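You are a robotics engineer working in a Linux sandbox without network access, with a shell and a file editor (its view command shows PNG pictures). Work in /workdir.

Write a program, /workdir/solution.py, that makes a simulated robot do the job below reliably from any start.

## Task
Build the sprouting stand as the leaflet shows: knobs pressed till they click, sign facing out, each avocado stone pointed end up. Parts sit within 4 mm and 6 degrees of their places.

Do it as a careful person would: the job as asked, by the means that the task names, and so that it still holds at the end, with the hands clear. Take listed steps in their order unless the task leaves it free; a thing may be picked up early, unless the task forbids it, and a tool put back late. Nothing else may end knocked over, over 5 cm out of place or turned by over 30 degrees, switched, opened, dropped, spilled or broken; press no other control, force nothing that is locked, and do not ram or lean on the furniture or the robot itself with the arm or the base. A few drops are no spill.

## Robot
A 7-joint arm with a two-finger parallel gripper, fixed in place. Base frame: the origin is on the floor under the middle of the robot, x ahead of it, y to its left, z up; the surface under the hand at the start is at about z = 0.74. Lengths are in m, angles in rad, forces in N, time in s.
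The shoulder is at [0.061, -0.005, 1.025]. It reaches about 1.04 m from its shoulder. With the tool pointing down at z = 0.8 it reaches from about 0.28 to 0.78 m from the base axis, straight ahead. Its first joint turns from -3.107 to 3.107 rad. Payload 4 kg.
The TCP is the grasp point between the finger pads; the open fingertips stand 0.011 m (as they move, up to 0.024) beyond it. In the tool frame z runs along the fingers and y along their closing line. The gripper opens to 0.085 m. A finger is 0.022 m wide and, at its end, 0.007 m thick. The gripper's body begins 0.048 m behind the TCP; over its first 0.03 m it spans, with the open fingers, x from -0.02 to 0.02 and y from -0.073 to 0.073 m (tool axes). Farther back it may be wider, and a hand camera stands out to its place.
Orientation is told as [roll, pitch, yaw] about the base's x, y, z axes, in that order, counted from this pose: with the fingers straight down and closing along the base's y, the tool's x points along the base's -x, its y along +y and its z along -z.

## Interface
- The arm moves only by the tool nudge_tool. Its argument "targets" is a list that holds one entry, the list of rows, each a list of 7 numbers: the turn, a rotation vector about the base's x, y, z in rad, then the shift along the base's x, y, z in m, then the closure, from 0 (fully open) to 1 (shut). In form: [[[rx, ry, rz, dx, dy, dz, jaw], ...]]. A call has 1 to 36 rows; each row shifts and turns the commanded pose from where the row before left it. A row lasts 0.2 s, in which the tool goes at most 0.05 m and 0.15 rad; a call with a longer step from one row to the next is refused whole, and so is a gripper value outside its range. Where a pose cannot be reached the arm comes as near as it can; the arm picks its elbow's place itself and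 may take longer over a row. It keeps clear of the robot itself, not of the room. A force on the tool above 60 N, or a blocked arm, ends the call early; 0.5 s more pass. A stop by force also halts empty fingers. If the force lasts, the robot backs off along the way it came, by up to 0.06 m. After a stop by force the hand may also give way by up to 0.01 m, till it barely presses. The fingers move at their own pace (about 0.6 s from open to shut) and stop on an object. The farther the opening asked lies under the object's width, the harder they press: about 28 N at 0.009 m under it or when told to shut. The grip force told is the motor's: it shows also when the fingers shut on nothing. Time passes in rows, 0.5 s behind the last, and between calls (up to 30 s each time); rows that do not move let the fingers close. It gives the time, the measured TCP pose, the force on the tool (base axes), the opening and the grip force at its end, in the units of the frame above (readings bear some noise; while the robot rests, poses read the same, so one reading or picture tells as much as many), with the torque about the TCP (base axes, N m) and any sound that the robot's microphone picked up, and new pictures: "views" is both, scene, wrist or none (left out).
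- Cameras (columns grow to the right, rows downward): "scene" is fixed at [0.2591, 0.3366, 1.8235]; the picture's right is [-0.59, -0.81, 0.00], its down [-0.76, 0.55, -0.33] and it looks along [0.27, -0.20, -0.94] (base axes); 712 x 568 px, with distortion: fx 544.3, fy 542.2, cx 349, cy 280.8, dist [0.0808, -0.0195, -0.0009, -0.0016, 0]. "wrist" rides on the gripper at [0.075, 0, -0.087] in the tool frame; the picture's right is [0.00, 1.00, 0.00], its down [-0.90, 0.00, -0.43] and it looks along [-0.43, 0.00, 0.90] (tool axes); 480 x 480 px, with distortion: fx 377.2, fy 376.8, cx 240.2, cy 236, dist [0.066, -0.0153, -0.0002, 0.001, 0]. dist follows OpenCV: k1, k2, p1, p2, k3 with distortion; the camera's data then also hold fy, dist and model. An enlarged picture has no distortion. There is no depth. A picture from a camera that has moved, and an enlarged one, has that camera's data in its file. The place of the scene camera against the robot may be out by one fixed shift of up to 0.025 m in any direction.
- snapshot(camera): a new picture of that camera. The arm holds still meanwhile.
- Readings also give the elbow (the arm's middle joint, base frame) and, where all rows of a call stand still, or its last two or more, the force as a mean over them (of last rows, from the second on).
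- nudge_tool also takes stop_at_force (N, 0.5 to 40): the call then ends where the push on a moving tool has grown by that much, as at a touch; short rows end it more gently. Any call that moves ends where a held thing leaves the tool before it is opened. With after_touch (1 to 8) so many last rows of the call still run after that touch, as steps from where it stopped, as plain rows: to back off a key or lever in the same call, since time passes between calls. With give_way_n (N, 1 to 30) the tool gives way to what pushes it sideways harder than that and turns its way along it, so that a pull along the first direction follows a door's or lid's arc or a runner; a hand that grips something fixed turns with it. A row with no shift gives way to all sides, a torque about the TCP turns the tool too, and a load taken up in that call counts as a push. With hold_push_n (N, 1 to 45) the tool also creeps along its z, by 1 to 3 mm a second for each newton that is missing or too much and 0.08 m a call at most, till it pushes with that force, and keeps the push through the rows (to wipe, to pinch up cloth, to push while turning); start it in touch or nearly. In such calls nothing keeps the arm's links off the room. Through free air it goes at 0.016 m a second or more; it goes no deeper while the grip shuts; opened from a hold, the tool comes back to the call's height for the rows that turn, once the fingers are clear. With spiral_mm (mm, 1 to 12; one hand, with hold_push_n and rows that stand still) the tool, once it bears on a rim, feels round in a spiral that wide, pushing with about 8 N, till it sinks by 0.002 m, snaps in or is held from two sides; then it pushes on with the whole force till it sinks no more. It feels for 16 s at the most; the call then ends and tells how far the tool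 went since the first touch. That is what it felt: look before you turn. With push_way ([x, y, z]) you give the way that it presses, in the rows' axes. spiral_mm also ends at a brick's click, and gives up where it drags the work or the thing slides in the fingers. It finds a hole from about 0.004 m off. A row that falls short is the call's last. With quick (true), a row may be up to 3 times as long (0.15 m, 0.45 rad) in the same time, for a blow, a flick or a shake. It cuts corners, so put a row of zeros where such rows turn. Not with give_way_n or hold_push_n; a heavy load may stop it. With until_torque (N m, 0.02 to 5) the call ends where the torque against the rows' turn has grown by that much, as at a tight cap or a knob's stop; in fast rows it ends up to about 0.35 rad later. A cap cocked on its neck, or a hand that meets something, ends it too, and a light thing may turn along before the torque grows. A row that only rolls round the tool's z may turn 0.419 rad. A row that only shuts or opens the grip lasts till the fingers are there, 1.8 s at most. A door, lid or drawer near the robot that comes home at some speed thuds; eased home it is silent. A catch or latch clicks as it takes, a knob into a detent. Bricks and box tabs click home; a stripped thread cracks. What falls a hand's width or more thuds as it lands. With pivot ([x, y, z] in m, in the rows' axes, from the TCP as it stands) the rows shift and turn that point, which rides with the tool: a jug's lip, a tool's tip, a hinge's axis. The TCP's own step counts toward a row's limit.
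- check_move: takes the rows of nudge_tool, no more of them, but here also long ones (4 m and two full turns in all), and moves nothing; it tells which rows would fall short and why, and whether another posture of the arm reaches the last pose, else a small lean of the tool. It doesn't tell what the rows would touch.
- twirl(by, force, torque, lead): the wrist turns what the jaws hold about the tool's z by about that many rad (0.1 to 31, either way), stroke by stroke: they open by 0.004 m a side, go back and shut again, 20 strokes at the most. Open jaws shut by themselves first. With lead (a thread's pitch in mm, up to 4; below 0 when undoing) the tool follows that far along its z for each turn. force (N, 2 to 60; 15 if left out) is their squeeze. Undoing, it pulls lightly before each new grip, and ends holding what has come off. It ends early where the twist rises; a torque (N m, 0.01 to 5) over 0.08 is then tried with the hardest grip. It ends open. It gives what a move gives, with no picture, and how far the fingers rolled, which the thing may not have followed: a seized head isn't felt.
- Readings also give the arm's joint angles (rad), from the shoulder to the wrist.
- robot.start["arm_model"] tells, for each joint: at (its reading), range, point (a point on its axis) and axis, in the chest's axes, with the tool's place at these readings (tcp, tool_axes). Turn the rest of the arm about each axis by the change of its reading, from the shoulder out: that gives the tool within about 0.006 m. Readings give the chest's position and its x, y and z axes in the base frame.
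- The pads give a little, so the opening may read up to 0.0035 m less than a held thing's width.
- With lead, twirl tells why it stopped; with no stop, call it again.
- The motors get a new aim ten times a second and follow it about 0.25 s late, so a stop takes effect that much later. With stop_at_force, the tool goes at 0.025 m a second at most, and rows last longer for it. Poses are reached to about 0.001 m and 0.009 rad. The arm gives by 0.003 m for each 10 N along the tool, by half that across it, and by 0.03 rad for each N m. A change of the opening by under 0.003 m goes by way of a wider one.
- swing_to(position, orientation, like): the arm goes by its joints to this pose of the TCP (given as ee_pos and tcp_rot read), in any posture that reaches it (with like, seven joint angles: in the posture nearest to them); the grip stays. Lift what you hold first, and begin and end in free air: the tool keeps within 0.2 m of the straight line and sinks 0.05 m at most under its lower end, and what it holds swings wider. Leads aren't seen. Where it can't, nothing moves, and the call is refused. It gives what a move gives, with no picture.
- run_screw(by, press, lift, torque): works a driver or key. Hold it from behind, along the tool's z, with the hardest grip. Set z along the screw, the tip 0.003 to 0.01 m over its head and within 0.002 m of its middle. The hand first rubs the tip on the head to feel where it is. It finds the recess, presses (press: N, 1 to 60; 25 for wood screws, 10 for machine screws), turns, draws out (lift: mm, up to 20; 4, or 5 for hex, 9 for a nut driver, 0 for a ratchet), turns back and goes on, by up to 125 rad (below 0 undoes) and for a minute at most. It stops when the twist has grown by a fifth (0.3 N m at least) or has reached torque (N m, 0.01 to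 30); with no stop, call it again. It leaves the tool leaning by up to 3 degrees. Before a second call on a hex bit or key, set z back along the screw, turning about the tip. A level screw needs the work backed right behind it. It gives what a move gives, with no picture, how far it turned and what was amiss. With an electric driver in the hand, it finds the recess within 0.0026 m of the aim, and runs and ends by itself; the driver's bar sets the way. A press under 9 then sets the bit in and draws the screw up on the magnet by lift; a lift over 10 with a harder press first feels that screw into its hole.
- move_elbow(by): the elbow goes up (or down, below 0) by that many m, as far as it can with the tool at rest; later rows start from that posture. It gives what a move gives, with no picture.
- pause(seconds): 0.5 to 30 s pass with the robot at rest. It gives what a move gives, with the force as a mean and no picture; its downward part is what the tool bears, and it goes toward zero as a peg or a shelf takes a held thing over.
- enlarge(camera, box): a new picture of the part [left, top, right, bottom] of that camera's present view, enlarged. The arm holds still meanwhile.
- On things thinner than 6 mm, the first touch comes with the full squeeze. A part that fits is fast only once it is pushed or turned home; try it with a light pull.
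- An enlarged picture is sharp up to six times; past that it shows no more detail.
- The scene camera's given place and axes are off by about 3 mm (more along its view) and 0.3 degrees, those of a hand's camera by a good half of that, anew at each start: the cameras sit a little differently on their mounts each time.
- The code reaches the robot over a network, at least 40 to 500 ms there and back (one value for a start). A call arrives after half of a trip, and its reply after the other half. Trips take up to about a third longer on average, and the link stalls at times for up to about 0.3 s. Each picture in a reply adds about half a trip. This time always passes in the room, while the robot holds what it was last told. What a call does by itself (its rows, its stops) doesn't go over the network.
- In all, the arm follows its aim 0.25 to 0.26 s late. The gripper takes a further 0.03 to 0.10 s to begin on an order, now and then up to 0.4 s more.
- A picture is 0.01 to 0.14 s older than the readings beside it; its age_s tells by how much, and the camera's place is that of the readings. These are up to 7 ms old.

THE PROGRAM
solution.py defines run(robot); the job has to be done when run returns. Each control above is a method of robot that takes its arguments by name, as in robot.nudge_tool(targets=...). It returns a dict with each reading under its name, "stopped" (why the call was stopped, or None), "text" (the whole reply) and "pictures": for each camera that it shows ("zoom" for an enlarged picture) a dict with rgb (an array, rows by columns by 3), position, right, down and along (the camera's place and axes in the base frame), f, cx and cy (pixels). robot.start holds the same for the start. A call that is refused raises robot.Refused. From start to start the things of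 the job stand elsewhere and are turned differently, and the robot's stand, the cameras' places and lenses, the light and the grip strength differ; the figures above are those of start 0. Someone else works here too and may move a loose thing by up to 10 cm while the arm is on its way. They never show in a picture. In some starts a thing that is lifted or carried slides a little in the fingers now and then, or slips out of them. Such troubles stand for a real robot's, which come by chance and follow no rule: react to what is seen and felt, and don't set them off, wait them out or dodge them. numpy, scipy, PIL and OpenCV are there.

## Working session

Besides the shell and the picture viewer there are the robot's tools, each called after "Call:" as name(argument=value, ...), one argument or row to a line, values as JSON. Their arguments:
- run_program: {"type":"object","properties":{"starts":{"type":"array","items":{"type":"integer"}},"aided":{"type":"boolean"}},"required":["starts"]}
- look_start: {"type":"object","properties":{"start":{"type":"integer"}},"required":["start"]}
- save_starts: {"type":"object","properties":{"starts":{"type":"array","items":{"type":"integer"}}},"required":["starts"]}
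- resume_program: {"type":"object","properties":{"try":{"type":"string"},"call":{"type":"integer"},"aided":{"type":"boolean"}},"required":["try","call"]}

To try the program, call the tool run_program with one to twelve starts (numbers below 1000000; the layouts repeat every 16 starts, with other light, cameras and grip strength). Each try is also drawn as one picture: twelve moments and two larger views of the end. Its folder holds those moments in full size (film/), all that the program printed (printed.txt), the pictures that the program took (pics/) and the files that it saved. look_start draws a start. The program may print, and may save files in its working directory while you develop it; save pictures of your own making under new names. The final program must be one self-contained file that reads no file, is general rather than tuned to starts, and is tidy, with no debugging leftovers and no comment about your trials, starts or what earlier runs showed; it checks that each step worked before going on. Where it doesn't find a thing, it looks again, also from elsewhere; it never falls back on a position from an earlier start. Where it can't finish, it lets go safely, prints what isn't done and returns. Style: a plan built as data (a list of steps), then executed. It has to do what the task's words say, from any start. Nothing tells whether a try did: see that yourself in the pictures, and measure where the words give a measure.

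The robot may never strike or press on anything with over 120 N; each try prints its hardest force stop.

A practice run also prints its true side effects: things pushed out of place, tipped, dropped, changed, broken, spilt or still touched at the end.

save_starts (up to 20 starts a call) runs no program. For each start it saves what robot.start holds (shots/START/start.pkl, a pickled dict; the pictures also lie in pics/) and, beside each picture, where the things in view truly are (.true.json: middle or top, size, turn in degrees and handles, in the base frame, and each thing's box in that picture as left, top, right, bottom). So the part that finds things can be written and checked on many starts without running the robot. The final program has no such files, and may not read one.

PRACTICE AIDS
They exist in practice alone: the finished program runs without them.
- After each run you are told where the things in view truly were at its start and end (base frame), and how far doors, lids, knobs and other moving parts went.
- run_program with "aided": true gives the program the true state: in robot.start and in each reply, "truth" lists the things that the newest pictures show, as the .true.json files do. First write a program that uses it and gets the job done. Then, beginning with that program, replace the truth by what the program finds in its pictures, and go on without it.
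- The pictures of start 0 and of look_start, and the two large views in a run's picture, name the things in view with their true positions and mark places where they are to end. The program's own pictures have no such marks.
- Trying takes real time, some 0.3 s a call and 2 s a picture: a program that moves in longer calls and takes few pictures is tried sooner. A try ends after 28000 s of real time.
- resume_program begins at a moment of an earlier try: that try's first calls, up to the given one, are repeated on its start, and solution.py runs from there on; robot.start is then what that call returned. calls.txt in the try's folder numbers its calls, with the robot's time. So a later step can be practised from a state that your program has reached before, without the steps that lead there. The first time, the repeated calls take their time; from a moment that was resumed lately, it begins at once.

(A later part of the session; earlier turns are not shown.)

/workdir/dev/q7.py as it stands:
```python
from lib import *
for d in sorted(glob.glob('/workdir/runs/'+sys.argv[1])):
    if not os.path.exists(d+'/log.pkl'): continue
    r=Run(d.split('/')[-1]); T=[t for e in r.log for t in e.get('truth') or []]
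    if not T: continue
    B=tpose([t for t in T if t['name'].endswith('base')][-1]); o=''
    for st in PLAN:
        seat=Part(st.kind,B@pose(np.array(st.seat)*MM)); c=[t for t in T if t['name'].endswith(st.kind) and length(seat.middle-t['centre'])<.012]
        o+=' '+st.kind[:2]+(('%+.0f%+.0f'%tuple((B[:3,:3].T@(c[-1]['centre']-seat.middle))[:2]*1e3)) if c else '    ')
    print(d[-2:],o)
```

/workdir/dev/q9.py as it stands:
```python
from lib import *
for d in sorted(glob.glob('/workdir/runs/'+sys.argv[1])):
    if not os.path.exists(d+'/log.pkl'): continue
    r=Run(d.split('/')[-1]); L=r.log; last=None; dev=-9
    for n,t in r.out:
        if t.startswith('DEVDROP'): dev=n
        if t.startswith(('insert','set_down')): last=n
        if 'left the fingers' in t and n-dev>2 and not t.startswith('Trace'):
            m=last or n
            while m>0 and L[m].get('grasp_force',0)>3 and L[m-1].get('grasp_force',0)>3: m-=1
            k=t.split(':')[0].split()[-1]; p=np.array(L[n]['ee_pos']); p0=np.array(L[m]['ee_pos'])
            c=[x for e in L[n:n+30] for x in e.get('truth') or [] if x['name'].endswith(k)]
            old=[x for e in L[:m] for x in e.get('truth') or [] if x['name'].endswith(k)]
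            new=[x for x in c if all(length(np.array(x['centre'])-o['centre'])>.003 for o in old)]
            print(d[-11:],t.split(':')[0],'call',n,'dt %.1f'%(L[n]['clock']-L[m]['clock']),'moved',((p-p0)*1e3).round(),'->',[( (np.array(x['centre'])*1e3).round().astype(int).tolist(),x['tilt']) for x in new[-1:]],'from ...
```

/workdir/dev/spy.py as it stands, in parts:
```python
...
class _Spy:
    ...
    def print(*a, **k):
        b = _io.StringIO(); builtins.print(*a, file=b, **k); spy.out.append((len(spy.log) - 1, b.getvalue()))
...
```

```bash
cd /workdir && cp solution.py dev/solution_033.py && ls runs/033_start147 runs/033_start147/film | head -50; cat dev/rep.sh; ls dev
```

```text
runs/033_start147:
calls.txt
film
film.png
pics
printed.txt
solution.py

runs/033_start147/film:
00_0s.png
01_27s.png
02_59s.png
03_109s.png
04_149s.png
05_191s.png
06_241s.png
07_302s.png
08_378s.png
09_521s.png
10_644s.png
11_761s.png
#!/bin/bash
cd /workdir
for d in runs/$1_start*; do echo == $d; grep -E "^\[[0-9]+\] ([a-z ]+: |Giving|Traceback|set_down|press)" $d/out.txt | cut -c1-150; done
cd dev; export OMP_NUM_THREADS=1 OPENBLAS_NUM_THREADS=1; timeout 200 python q7.py "$1*"; timeout 200 python q9.py "$1*"
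_all.py
_resume.py
a.py
b.py
body_zoom.py
cal0.py
calls.py
crop.py
drop.py
dropall.py
dropbig.py
dropsmall.py
e1.py
e10.py
e2.py
e3.py
e4.py
e5.py
e6.py
e7.py
e8.py
e9.py
ed.py
held.py
lib.py
mk.sh
mkresume.py
mont.py
moves.py
o.png
o_37.png
o_39.png
o_40.png
o_42.png
prof.py
q1.py
q10.py
q11.py
q12.py
q13.py
q14.py
q2.py
q20.py
q21.pkl
q21.py
q22.py
q23.png
q23.py
q24.py
q25.py
q26.py
q27.png
q27.py
q3.py
q4.py
q40.py
q41.py
q42.py
q43.py
q44.py
q45.py
q46.py
q47.py
q48.py
q5.py
q6.py
q7.py
q8.py
q9.py
rep.py
rep.sh
replay.py
solution_027.py
solution_033.py
spy.py
sub.py
t1.py
t10.py
t11.py
t12.py
t13.py
t14.py
t15.py
t16.py
t17.py
t17b.py
t17c.py
t18.py
t19.py
t2.py
t20.py
t21.py
t22.py
t23.py
t24.py
t25.py
t26.py
t27.py
t28.py
t29.py
t3.py
t30.py
t31.py
t32.py
t33.py
t34.py
t35.py
t36.py
t37.py
t38.py
t39.py
t4.py
t40.py
t41.py
t42.py
t43.py
t44.py
t45.py
t46.py
t47.py
t48.py
t49.py
t5.py
t50.py
t51.py
t6.py
t7.py
t8.py
t9.py
trace.py
x0.py
```

View /workdir/runs/033_start150/film.png

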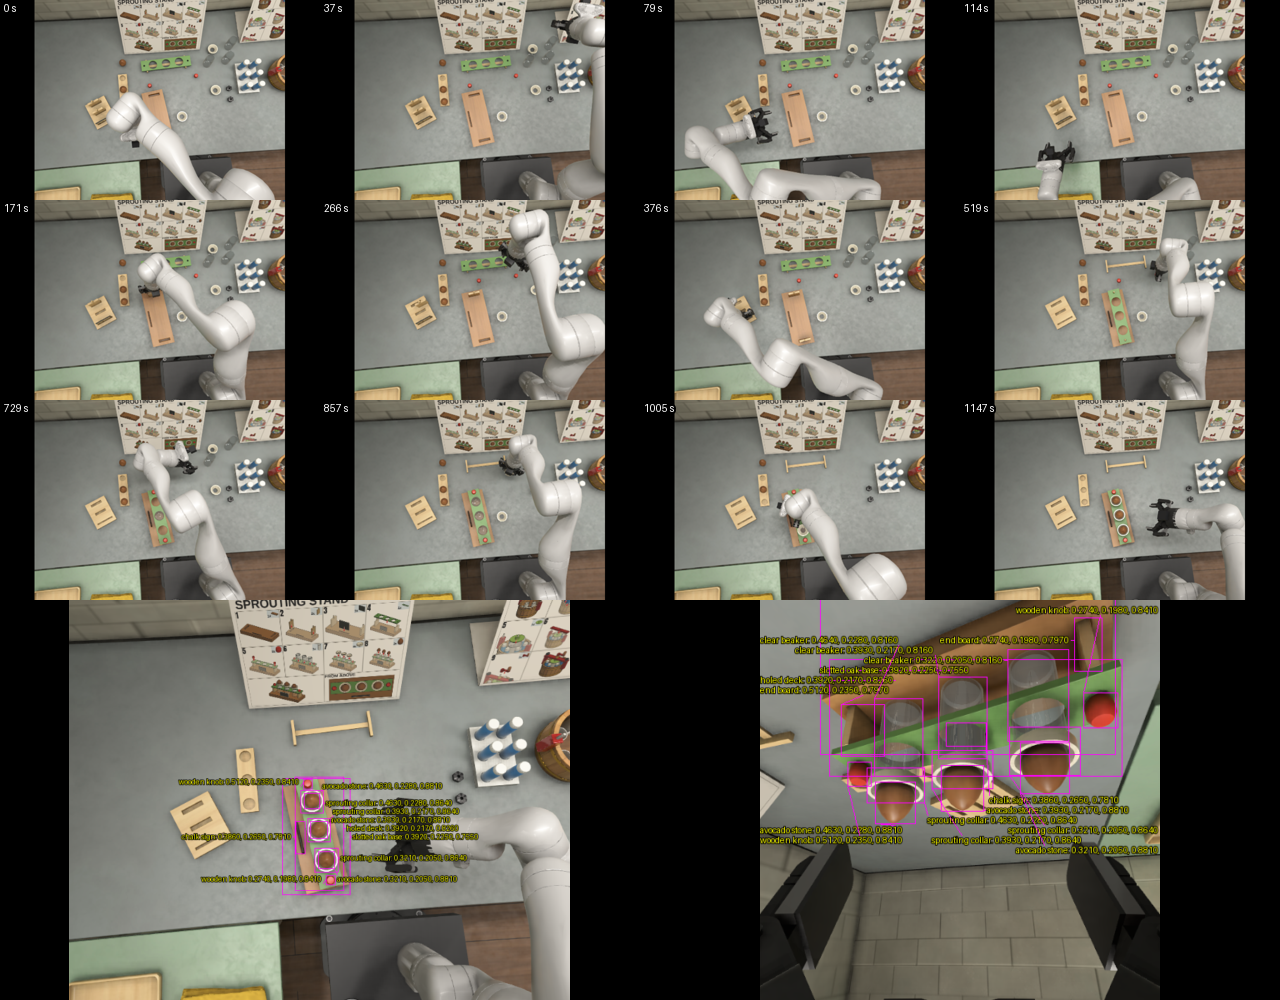

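```bash
cd /workdir && cat > dev/ends033.txt <<'EOF'
147 slotted oak base middle [0.49, 0.185, 0.755], turned -135.0 degrees; end board middle [0.579, 0.265, 0.797], turned 45.0 degrees; end board middle [0.411, 0.094, 0.797], turned -134.0 degrees; chalk sign middle [0.461, 0.214, 0.781], turned -134.0 degrees; holed deck middle [0.495, 0.18, 0.826], turned 46.0 degrees; clear beaker middle [0.496, 0.18, 0.816], turned -22.0 degrees; sprouting collar middle [0.546, 0.231, 0.864], turned -38.0 degrees; avocado stone middle [0.496, 0.181, 0.881], turned 144.0 degrees; clear beaker middle [0.444, 0.128, 0.816], turned 68.0 degrees; sprouting collar middle [0.445, 0.129, 0.864], turned 43.0 degrees; avocado stone middle [0.546, 0.231, 0.881], turned -77.0 degrees; clear beaker middle [0.545, 0.231, 0.816], turned 162.0 degrees; sprouting collar middle [0.496, 0.181, 0.864], turned 48.0 degrees; avocado stone middle [0.445, 0.129, 0.881], turned -104.0 degrees; wooden knob middle [0.411, 0.094, 0.841], turned 118.0 degrees; wooden knob middle [0.58, 0.265, 0.841], turned 131.0 degrees
148 slotted oak base middle [0.415, 0.165, 0.755], turned -60.0 degrees; end board middle [0.362, 0.273, 0.797], turned 120.0 degrees; end board middle [0.481, 0.065, 0.797], turned -60.0 degrees; chalk sign middle [0.379, 0.145, 0.781], turned -60.0 degrees; holed deck middle [0.422, 0.17, 0.826], turned 120.0 degrees; clear beaker middle [0.423, 0.17, 0.816], turned -38.0 degrees; sprouting collar middle [0.458, 0.106, 0.864], turned 44.0 degrees; avocado stone middle [0.423, 0.17, 0.881], turned 101.0 degrees; clear beaker middle [0.386, 0.233, 0.816], turned 129.0 degrees; sprouting collar middle [0.423, 0.17, 0.864], turned -44.0 degrees; avocado stone middle [0.387, 0.234, 0.881], turned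 42.0 degrees; clear beaker middle [0.458, 0.107, 0.816], turned 57.0 degrees; sprouting collar middle [0.387, 0.234, 0.864], turned -57.0 degrees; avocado stone middle [0.458, 0.106, 0.881], turned -14.0 degrees; wooden knob middle [0.481, 0.065, 0.841], turned -60.0 degrees; wooden knob middle [0.362, 0.273, 0.841], turned 110.0 degrees
149 slotted oak base middle [0.469, 0.234, 0.755], turned -165.0 degrees; chalk sign middle [0.458, 0.274, 0.781], turned -165.0 degrees; holed deck middle [0.471, 0.226, 0.826], turned 14.0 degrees; clear beaker middle [0.471, 0.225, 0.816], turned -55.0 degrees; sprouting collar middle [0.401, 0.208, 0.864], turned 122.0 degrees; avocado stone middle [0.472, 0.225, 0.881], turned -60.0 degrees; clear beaker middle [0.4, 0.208, 0.816], turned 72.0 degrees; sprouting collar middle [0.541, 0.244, 0.864], turned 96.0 degrees; avocado stone middle [0.541, 0.244, 0.881], turned -105.0 degrees; clear beaker middle [0.54, 0.244, 0.816], turned 170.0 degrees; sprouting collar middle [0.472, 0.225, 0.864], turned -112.0 degrees; avocado stone middle [0.401, 0.208, 0.881], turned -97.0 degrees; wooden knob middle [0.587, 0.257, 0.841], turned 14.0 degrees; wooden knob middle [0.355, 0.195, 0.841], turned 151.0 degrees
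150 slotted oak base middle [0.392, 0.225, 0.755], turned -171.0 degrees; end board middle [0.512, 0.235, 0.797], turned 9.0 degrees; end board middle [0.274, 0.198, 0.797], turned 9.0 degrees; chalk sign middle [0.386, 0.265, 0.781], turned -171.0 degrees; holed deck middle [0.392, 0.217, 0.826], turned 9.0 degrees; clear beaker middle [0.322, 0.205, 0.816], turned 86.0 degrees; sprouting collar middle [0.463, 0.228, 0.864], turned 101.0 degrees; avocado stone middle [0.393, 0.217, 0.881], turned 11.0 degrees; clear beaker middle [0.393, 0.217, 0.816], turned -42.0 degrees; sprouting collar middle [0.321, 0.205, 0.864], turned 26.0 degrees; avocado stone middle [0.463, 0.228, 0.881], turned -94.0 degrees; clear beaker middle [0.464, 0.228, 0.816], turned -45.0 degrees; sprouting collar middle [0.393, 0.217, 0.864], turned -125.0 degrees; avocado stone middle [0.321, 0.205, 0.881], turned -33.0 degrees; wooden knob middle [0.512, 0.235, 0.841], turned -65.0 degrees; wooden knob middle [0.274, 0.198, 0.841], turned 69.0 degrees
151 slotted oak base middle [0.522, 0.295, 0.755], turned -91.0 degrees; end board middle [0.532, 0.415, 0.797], turned 89.0 degrees; end board middle [0.528, 0.175, 0.797], turned 89.0 degrees; chalk sign middle [0.482, 0.295, 0.781], turned -91.0 degrees; holed deck middle [0.53, 0.295, 0.826], turned 89.0 degrees; clear beaker middle [0.532, 0.366, 0.816], turned -94.0 degrees; sprouting collar middle [0.53, 0.293, 0.864], turned 90.0 degrees; avocado stone middle [0.53, 0.293, 0.881], turned 2.0 degrees; clear beaker middle [0.531, 0.294, 0.816], turned 36.0 degrees; sprouting collar middle [0.532, 0.367, 0.864], turned 109.0 degrees; avocado stone middle [0.532, 0.367, 0.881], turned -44.0 degrees; clear beaker middle [0.529, 0.223, 0.816], turned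 95.0 degrees; sprouting collar middle [0.53, 0.223, 0.864], turned 48.0 degrees; avocado stone middle [0.53, 0.223, 0.881], turned -111.0 degrees; wooden knob middle [0.532, 0.415, 0.841], turned 97.0 degrees; wooden knob middle [0.528, 0.175, 0.841], turned -79.0 degrees
152 slotted oak base middle [0.56, 0.287, 0.755], turned -91.0 degrees; end board middle [0.57, 0.407, 0.797], turned 89.0 degrees; end board middle [0.566, 0.167, 0.797], turned 89.0 degrees; chalk sign middle [0.519, 0.288, 0.781], turned -91.0 degrees; holed deck middle [0.569, 0.286, 0.826], turned 89.0 degrees; clear beaker middle [0.57, 0.358, 0.816], turned 60.0 degrees; sprouting collar middle [0.57, 0.215, 0.864], turned 136.0 degrees; avocado stone middle [0.569, 0.287, 0.881], turned -51.0 degrees; clear beaker middle [0.568, 0.287, 0.816], turned -171.0 degrees; sprouting collar middle [0.569, 0.287, 0.864], turned 87.0 degrees; avocado stone middle [0.569, 0.359, 0.881], turned 147.0 degrees; clear beaker middle [0.569, 0.214, 0.816], turned -136.0 degrees; sprouting collar middle [0.57, 0.359, 0.864], turned 135.0 degrees; avocado stone middle [0.57, 0.215, 0.881], turned 26.0 degrees; wooden knob middle [0.57, 0.407, 0.841], turned 138.0 degrees; wooden knob middle [0.566, 0.167, 0.841], turned 121.0 degrees
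153 slotted oak base middle [0.435, 0.129, 0.755], turned -8.0 degrees; end board middle [0.554, 0.119, 0.797], turned 172.0 degrees; chalk sign middle [0.429, 0.088, 0.781], turned -8.0 degrees; holed deck middle [0.436, 0.137, 0.826], turned -8.0 degrees; clear beaker middle [0.507, 0.127, 0.816], turned -40.0 degrees; sprouting collar middle [0.436, 0.136, 0.864], turned 64.0 degrees; avocado stone middle [0.436, 0.136, 0.881], turned 52.0 degrees; clear beaker middle [0.436, 0.137, 0.816], turned 96.0 degrees; sprouting collar middle [0.366, 0.148, 0.864], turned -47.0 degrees; avocado stone middle [0.366, 0.148, 0.881], turned -160.0 degrees; clear beaker middle [0.365, 0.148, 0.816], turned -132.0 degrees; sprouting collar middle [0.508, 0.127, 0.864], turned 47.0 degrees; avocado stone middle [0.508, 0.127, 0.881], turned -135.0 degrees; wooden knob middle [0.317, 0.154, 0.841], turned 14.0 degrees; wooden knob middle [0.554, 0.119, 0.841], turned 129.0 degrees
154 slotted oak base middle [0.541, 0.239, 0.755], turned -90.0 degrees; end board middle [0.548, 0.359, 0.797], turned 90.0 degrees; end board middle [0.551, 0.119, 0.797], turned 90.0 degrees; chalk sign middle [0.501, 0.239, 0.781], turned -90.0 degrees; holed deck middle [0.55, 0.239, 0.826], turned 91.0 degrees; clear beaker middle [0.55, 0.168, 0.816], turned -51.0 degrees; sprouting collar middle [0.549, 0.168, 0.864], turned -22.0 degrees; avocado stone middle [0.549, 0.24, 0.881], turned -50.0 degrees; clear beaker middle [0.55, 0.239, 0.816], turned -61.0 degrees; sprouting collar middle [0.549, 0.313, 0.864], turned -57.0 degrees; avocado stone middle [0.549, 0.313, 0.881], turned 53.0 degrees; clear beaker middle [0.549, 0.312, 0.816], turned 119.0 degrees; sprouting collar middle [0.549, 0.24,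 0.864], turned -31.0 degrees; avocado stone middle [0.549, 0.168, 0.881], turned 154.0 degrees; wooden knob middle [0.548, 0.359, 0.841], turned 148.0 degrees; wooden knob middle [0.551, 0.119, 0.841], turned -110.0 degrees
155 slotted oak base middle [0.429, 0.197, 0.755], turned -16.0 degrees; end board middle [0.315, 0.237, 0.797], turned -16.0 degrees; end board middle [0.546, 0.172, 0.797], turned -16.0 degrees; chalk sign middle [0.417, 0.157, 0.781], turned -16.0 degrees; holed deck middle [0.431, 0.205, 0.826], turned 164.0 degrees; clear beaker middle [0.501, 0.186, 0.816], turned 43.0 degrees; sprouting collar middle [0.502, 0.187, 0.864], turned 30.0 degrees; avocado stone middle [0.432, 0.204, 0.881], turned 86.0 degrees; clear beaker middle [0.432, 0.205, 0.816], turned -109.0 degrees; sprouting collar middle [0.432, 0.204, 0.864], turned -179.0 degrees; avocado stone middle [0.362, 0.226, 0.881], turned -33.0 degrees; clear beaker middle [0.363, 0.225, 0.816], turned 131.0 degrees; sprouting collar middle [0.362, 0.226, 0.864], turned 32.0 degrees; avocado stone middle [0.502, 0.187, 0.881], turned -139.0 degrees; wooden knob middle [0.546, 0.172, 0.841], turned -70.0 degrees; wooden knob middle [0.315, 0.237, 0.841], turned 5.0 degrees
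156 slotted oak base middle [0.417, 0.181, 0.755], turned 14.0 degrees; end board middle [0.298, 0.161, 0.797], turned -166.0 degrees; end board middle [0.531, 0.217, 0.797], turned 14.0 degrees; chalk sign middle [0.426, 0.141, 0.781], turned 14.0 degrees; holed deck middle [0.415, 0.189, 0.826], turned -167.0 degrees; clear beaker middle [0.414, 0.189, 0.816], turned -175.0 degrees; sprouting collar middle [0.415, 0.19, 0.864], turned -5.0 degrees; avocado stone middle [0.415, 0.19, 0.881], turned -135.0 degrees; clear beaker middle [0.486, 0.207, 0.816], turned -149.0 degrees; sprouting collar middle [0.345, 0.173, 0.864], turned -12.0 degrees; avocado stone middle [0.345, 0.173, 0.881], turned -150.0 degrees; clear beaker middle [0.345, 0.174, 0.816], turned 164.0 degrees; sprouting collar middle [0.485, 0.206, 0.864], turned 79.0 degrees; avocado stone middle [0.485, 0.206, 0.881], turned 8.0 degrees; wooden knob middle [0.531, 0.217, 0.841], turned 114.0 degrees; wooden knob middle [0.298, 0.161, 0.84], turned -108.0 degrees
157 slotted oak base middle [0.48, 0.119, 0.755], turned -33.0 degrees; end board middle [0.384, 0.191, 0.797], turned 147.0 degrees; end board middle [0.585, 0.06, 0.797], turned -33.0 degrees; chalk sign middle [0.458, 0.084, 0.781], turned -33.0 degrees; holed deck middle [0.484, 0.125, 0.826], turned 147.0 degrees; clear beaker middle [0.544, 0.086, 0.816], turned -4.0 degrees; sprouting collar middle [0.484, 0.125, 0.864], turned -57.0 degrees; avocado stone middle [0.423, 0.165, 0.881], turned -58.0 degrees; clear beaker middle [0.483, 0.126, 0.816], turned 125.0 degrees; sprouting collar middle [0.423, 0.165, 0.864], turned 48.0 degrees; avocado stone middle [0.544, 0.086, 0.881], turned -148.0 degrees; clear beaker middle [0.423, 0.164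, 0.816], turned -64.0 degrees; sprouting collar middle [0.544, 0.086, 0.864], turned 3.0 degrees; avocado stone middle [0.484, 0.126, 0.881], turned -166.0 degrees; wooden knob middle [0.585, 0.06, 0.841], turned -61.0 degrees; wooden knob middle [0.384, 0.191, 0.841], turned 92.0 degrees
158 slotted oak base middle [0.55, 0.225, 0.755], turned -90.0 degrees; end board middle [0.557, 0.345, 0.797], turned 90.0 degrees; end board middle [0.558, 0.106, 0.797], turned 90.0 degrees; chalk sign middle [0.509, 0.225, 0.781], turned -90.0 degrees; holed deck middle [0.558, 0.225, 0.826], turned 90.0 degrees; clear beaker middle [0.559, 0.153, 0.816], turned 166.0 degrees; sprouting collar middle [0.558, 0.153, 0.864], turned -4.0 degrees; avocado stone middle [0.558, 0.225, 0.881], turned 148.0 degrees; clear beaker middle [0.559, 0.224, 0.816], turned -44.0 degrees; sprouting collar middle [0.558, 0.225, 0.864], turned 137.0 degrees; avocado stone middle [0.559, 0.297, 0.881], turned -56.0 degrees; clear beaker middle [0.558, 0.297, 0.816], turned 82.0 degrees; sprouting collar middle [0.559, 0.297, 0.864], turned -135.0 degrees; avocado stone middle [0.558, 0.153, 0.881], turned 163.0 degrees; wooden knob middle [0.557, 0.345, 0.841], turned 9.0 degrees; wooden knob middle [0.558, 0.106, 0.841], turned -108.0 degrees
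EOF
cat > dev/ends.py <<'EOF'
import re, sys, numpy as np
SE={'end board':([(-120,8),(120,8)],797),'chalk sign':([(0,-41.4)],781),'holed deck':([(0,8)],826),'wooden knob':([(-120,8),(120,8)],841),
 'clear beaker':([(x,8) for x in(-72,0,72)],816),'sprouting collar':([(x,8) for x in(-72,0,72)],864),'avocado stone':([(x,8) for x in(-72,0,72)],881)}
for line in open(sys.argv[1]):
    no,rest=line.split(' ',1)
    th=[(m[0].strip(),np.array(eval(m[1]))*1000,float(m[2])) for m in re.findall(r'([a-z ]+) middle (\[[^\]]*\]), turned (-?[\d.]+)',rest)]
    b=[t for t in th if 'base' in t[0]][0]; a=np.radians(b[2]); R=np.array([[np.cos(a),np.sin(a)],[-np.sin(a),np.cos(a)]])
    out=[]
    for k,(seats,z) in SE.items():
        offs=[];tw=[]
        for n,p,y in th:
            if n==k:
                q=R@(p[:2]-b[1][:2]); offs.append(min(np.linalg.norm([*(q-s),p[2]-z]) for s in seats))
                per=360 if k=='chalk sign' else 180
                tw.append(abs((y-b[2]+per/2)%per-per/2))
        out.append(f"{k.split()[1]} {len(offs)}/{len(seats)} {max(offs,default=0):.1f}"+(f" {max(tw,default=0):.0f}deg" if k.split()[1] in('board','sign','deck') else ''))
    print(no,' | '.join(out))
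EOF
python dev/ends.py dev/ends033.txt; head -5 runs/033_start147/calls.txt; ls runs/033_start147/pics | tail -8; cat dev/q45.py dev/q46.py dev/q47.py | head -120
```

```text
147 board 2/2 1.7 1deg | sign 1/1 0.4 1deg | deck 1/1 0.9 1deg | knob 2/2 1.0 | beaker 3/3 1.7 | collar 3/3 1.7 | stone 3/3 1.7
148 board 2/2 0.9 0deg | sign 1/1 0.7 0deg | deck 1/1 1.0 0deg | knob 2/2 0.9 | beaker 3/3 1.6 | collar 3/3 2.9 | stone 3/3 2.9
149 board 0/2 0.0 0deg | sign 1/1 0.3 0deg | deck 1/1 0.3 1deg | knob 2/2 0.3 | beaker 3/3 1.6 | collar 3/3 1.6 | stone 3/3 1.6
150 board 2/2 0.9 0deg | sign 1/1 1.0 0deg | deck 1/1 1.3 0deg | knob 2/2 0.9 | beaker 3/3 0.8 | collar 3/3 1.4 | stone 3/3 1.4
151 board 2/2 0.2 0deg | sign 1/1 1.6 0deg | deck 1/1 0.1 0deg | knob 2/2 0.2 | beaker 3/3 1.3 | collar 3/3 1.9 | stone 3/3 1.9
152 board 2/2 0.2 0deg | sign 1/1 0.5 0deg | deck 1/1 1.3 0deg | knob 2/2 0.2 | beaker 3/3 2.4 | collar 3/3 3.3 | stone 3/3 3.3
153 board 1/2 1.5 0deg | sign 1/1 0.2 0deg | deck 1/1 0.1 0deg | knob 2/2 1.5 | beaker 3/3 1.1 | collar 3/3 1.6 | stone 3/3 1.6
154 board 2/2 2.0 0deg | sign 1/1 1.4 0deg | deck 1/1 1.0 1deg | knob 2/2 2.0 | beaker 3/3 1.4 | collar 3/3 2.0 | stone 3/3 2.0
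155 board 2/2 1.1 0deg | sign 1/1 0.6 0deg | deck 1/1 0.4 0deg | knob 2/2 1.1 | beaker 3/3 1.3 | collar 3/3 2.7 | stone 3/3 2.7
156 board 2/2 1.4 0deg | sign 1/1 1.0 0deg | deck 1/1 0.2 1deg | knob 2/2 1.7 | beaker 3/3 2.7 | collar 3/3 1.7 | stone 3/3 1.7
157 board 2/2 0.4 0deg | sign 1/1 0.6 0deg | deck 1/1 0.8 0deg | knob 2/2 0.4 | beaker 3/3 1.4 | collar 3/3 1.0 | stone 3/3 1.0
158 board 2/2 1.0 0deg | sign 1/1 0.4 0deg | deck 1/1 0.0 0deg | knob 2/2 1.0 | beaker 3/3 1.4 | collar 3/3 1.0 | stone 3/3 1.0
1 7.8 s swing_to
2 9.1 s nudge_tool
3 9.2 s snapshot
4 11.3 s nudge_tool
5 11.5 s snapshot
458_zoom.json
458_zoom.png
460_wrist.json
460_wrist.png
464_wrist.json
464_wrist.png
467_wrist.json
467_wrist.png
from lib import *
import re
rows=[]
for d in sorted(glob.glob('/workdir/runs/0*_start*')):
    if int(d.split('/')[-1][:3])<24 or not os.path.exists(d+'/log.pkl'): continue
    L=pickle.load(open(d+'/log.pkl','rb')); log=L['log']; r=Run.__new__(Run); r.log=log
    txt=open(d+'/out.txt').read() if os.path.exists(d+'/out.txt') else ''
    for m in re.finditer(r'\[(\d+)\] pick_up Move\(\S+ stone\(([\d.-]+),([\d.-]+),([\d.-]+) y\S+ t([\d.]+)\) w(\S+) lean(-?\d+)',txt):
        n0=int(m.group(1)); c=np.array([float(m.group(i)) for i in (2,3,4)])*MM
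        n=next((k for k in range(n0+1,min(n0+16,len(log)-1)) if 'grip_width' in log[k] and log[k]['grip_width']<0.043 and log[k].get('grasp_force',0)>10),None)
        if n is None: continue
        T,w=r.state(n); T0,_=r.state(n-1)
        t=[t for k in range(n-1,n0,-1) for t in log[k].get('truth') or [] if 'stone' in t['name'] and 'rack' not in t['name'] and length(np.array(t['centre'])-c)<.02]
        if not t: continue
        t=t[0]
        if t.get('tilt',0)>20: continue
        tips=apply(T0,[[x,0,fingertip(.037)] for x in (-.011,0,.011)])
        bottom=t['centre'][2]-.023
        lost=[k-n for k in range(n+1,min(n+14,len(log))) if 'left the tool' in (log[k].get('stopped') or '')]
        rows.append((tips[1,2]-bottom,d.split('/')[-1],n,int(m.group(7)),t['centre'][2],tips[:,2].min()-bottom,w,log[n]['wrist_force'][2],lost,(T0[:3,:3].T@(np.array(t['centre'])-T0[:3,3]))[:2]*1e3))
rows.sort(key=lambda x:-x[0])
print(len(rows))
l0=[x for x in rows if abs(x[3])<=5]
for x in l0[:40]+[x for x in rows if x[8] and x not in l0[:40]]: print('%.1f %s %d lean%d z%.3f low%.1f w%.1f F%.1f'%(x[0]*1e3,x[1],x[2],x[3],x[4],x[5]*1e3,x[6]*1e3,x[7]),x[8],x[9])
import collections
print(collections.Counter(x[3] for x in rows)); print(np.percentile([x[0]*1e3 for x in l0],[0,10,50,90,100]),len(l0))
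print()
for x in l0:
    if x[4]<.765: print('%.1f %s lean%d z%.3f w%.1f F%.1f'%(x[0]*1e3,x[1],x[3],x[4],x[6]*1e3,x[7]),x[8],x[9])
for lo in np.arange(16,22,.75):
    s=[x for x in l0 if .765<x[4]<.8 and lo<=x[0]*1e3<lo+.75]
    if s: print(lo,len(s),'w %.1f F %.1f'%(np.mean([x[6] for x in s])*1e3,np.mean([x[7] for x in s])),max(x[7] for x in s))
from lib import *
import re
rows=[]; LO=int(sys.argv[1]) if len(sys.argv)>1 else 24
for d in sorted(glob.glob('/workdir/runs/0*_start*')):
    if int(d.split('/')[-1][:3])<LO or not os.path.exists(d+'/log.pkl'): continue
    L=pickle.load(open(d+'/log.pkl','rb')); log=L['log']; r=Run.__new__(Run); r.log=log
    txt=open(d+'/out.txt').read() if os.path.exists(d+'/out.txt') else ''
    for m in re.finditer(r'\[(\d+)\] pick_up Move\(\S+ stone\(([\d.-]+),([\d.-]+),([\d.-]+) y\S+ t([\d.]+)\) w(\S+) lean(-?\d+)',txt):
        n0=int(m.group(1)); c=np.array([float(m.group(i)) for i in (2,3,4)])*MM
        n=next((k for k in range(n0+1,min(n0+16,len(log)-1)) if 'grip_width' in log[k] and log[k]['grip_width']<0.043 and log[k].get('grasp_force',0)>10),None)
        if n is None: continue
        def tr(k,c):
            while not log[k].get('truth'): k-=1
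            t=[t for t in log[k]['truth'] if 'avocado' in t['name'] and length(np.array(t['centre'])-c)<.035]
            return t[0] if t else None
        T,w=r.state(n); t=tr(n-1,c)
        if not t or t.get('tilt',0)>20: continue
        k=next((k for k in range(n+1,len(log)) if 'grip_width' in log[k] and (log[k]['grip_width']>0.043 or log[k]['grip_width']<.03)),None)
        if k is None or log[k]['grip_width']<.03: continue
        P,_=r.state(k-1); a=tr(k-1,P[:3,3]-UP*.015); b=tr(k+1,P[:3,3]-UP*.015)
        if not a or not b or b['centre'][2]<.87: continue
        low=lambda T:apply(T,[[x,0,fingertip(.037)] for x in (-.011,.011)])[:,2].min()
        rows.append((low(T)*1e3-(t['centre'][2]*1e3-23),low(P)*1e3-(b['centre'][2]*1e3-23),d.split('/')[-1],k,int(m.group(7)),t['tilt'],a['tilt'],b['tilt'],(np.array(b['centre'])-a['centre'])*1e3,log[k-1]['wrist_force']))
rows.sort(key=lambda x:x[0])
for lo in np.arange(14,23,1):
    s=[x for x in rows if lo<=x[0]<lo+1]
    if s: print(lo,len(s),'put %.1f min %.1f'%(np.mean([x[1] for x in s]),min(x[1] for x in s)),'tilt before %.1f held %.1f after %.1f'%tuple(np.mean([x[5:8] for x in s],axis=0)),'n>4:',sum(x[7]>4 for x in s),'dz %.2f'%np.mean([x[8][2] for x in s]),'Fz %.1f'%np.mean([x[9][2] for x in s]))
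for x in rows:
    if x[7]>4: print('%.1f %.1f'%x[:2],*x[2:])
from lib import *
import re
rows=[]; fin=[]; LO=int(sys.argv[1]) if len(sys.argv)>1 else 24
for d in sorted(glob.glob('/workdir/runs/0*_start*')):
    if int(d.split('/')[-1][:3])<LO or not os.path.exists(d+'/log.pkl'): continue
    L=pickle.load(open(d+'/log.pkl','rb')); log=L['log']
    txt=open(d+'/out.txt').read() if os.path.exists(d+'/out.txt') else ''
    for m in re.finditer(r'\[(\d+)\]\s+inspect stone.*-> None stone\(([\d.-]+),([\d.-]+),([\d.-]+) y\S+ t([\d.]+)\)',txt):
        n=int(m.group(1)); c=np.array([float(m.group(i)) for i in (2,3,4)])*MM
        t=[t for t in log[n].get('truth') or [] if 'avocado' in t['name'] and length(np.array(t['centre'])-c)<.02]
        if t: rows.append((float(m.group(5)),t[0]['tilt'],d.split('/')[-1],n))
    last={}
    for e in log[-12:]:
        for t in e.get('truth') or []: last[(t['name'],round(t['centre'][0],2),round(t['centre'][1],2))]=t
    fin.append((max([t['tilt'] for t in last.values() if t['centre'][2]>.79] or [0]),d.split('/')[-1]))
e=np.array([x[0]-x[1] for x in rows]); print(len(rows),e.mean(),e.std(),np.percentile(e,[0,1,50,99,100]))
for x in rows:
    if abs(x[0]-x[1])>2.2 or x[1]>=4: print(x)
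print(sorted(fin)[-12:])
```

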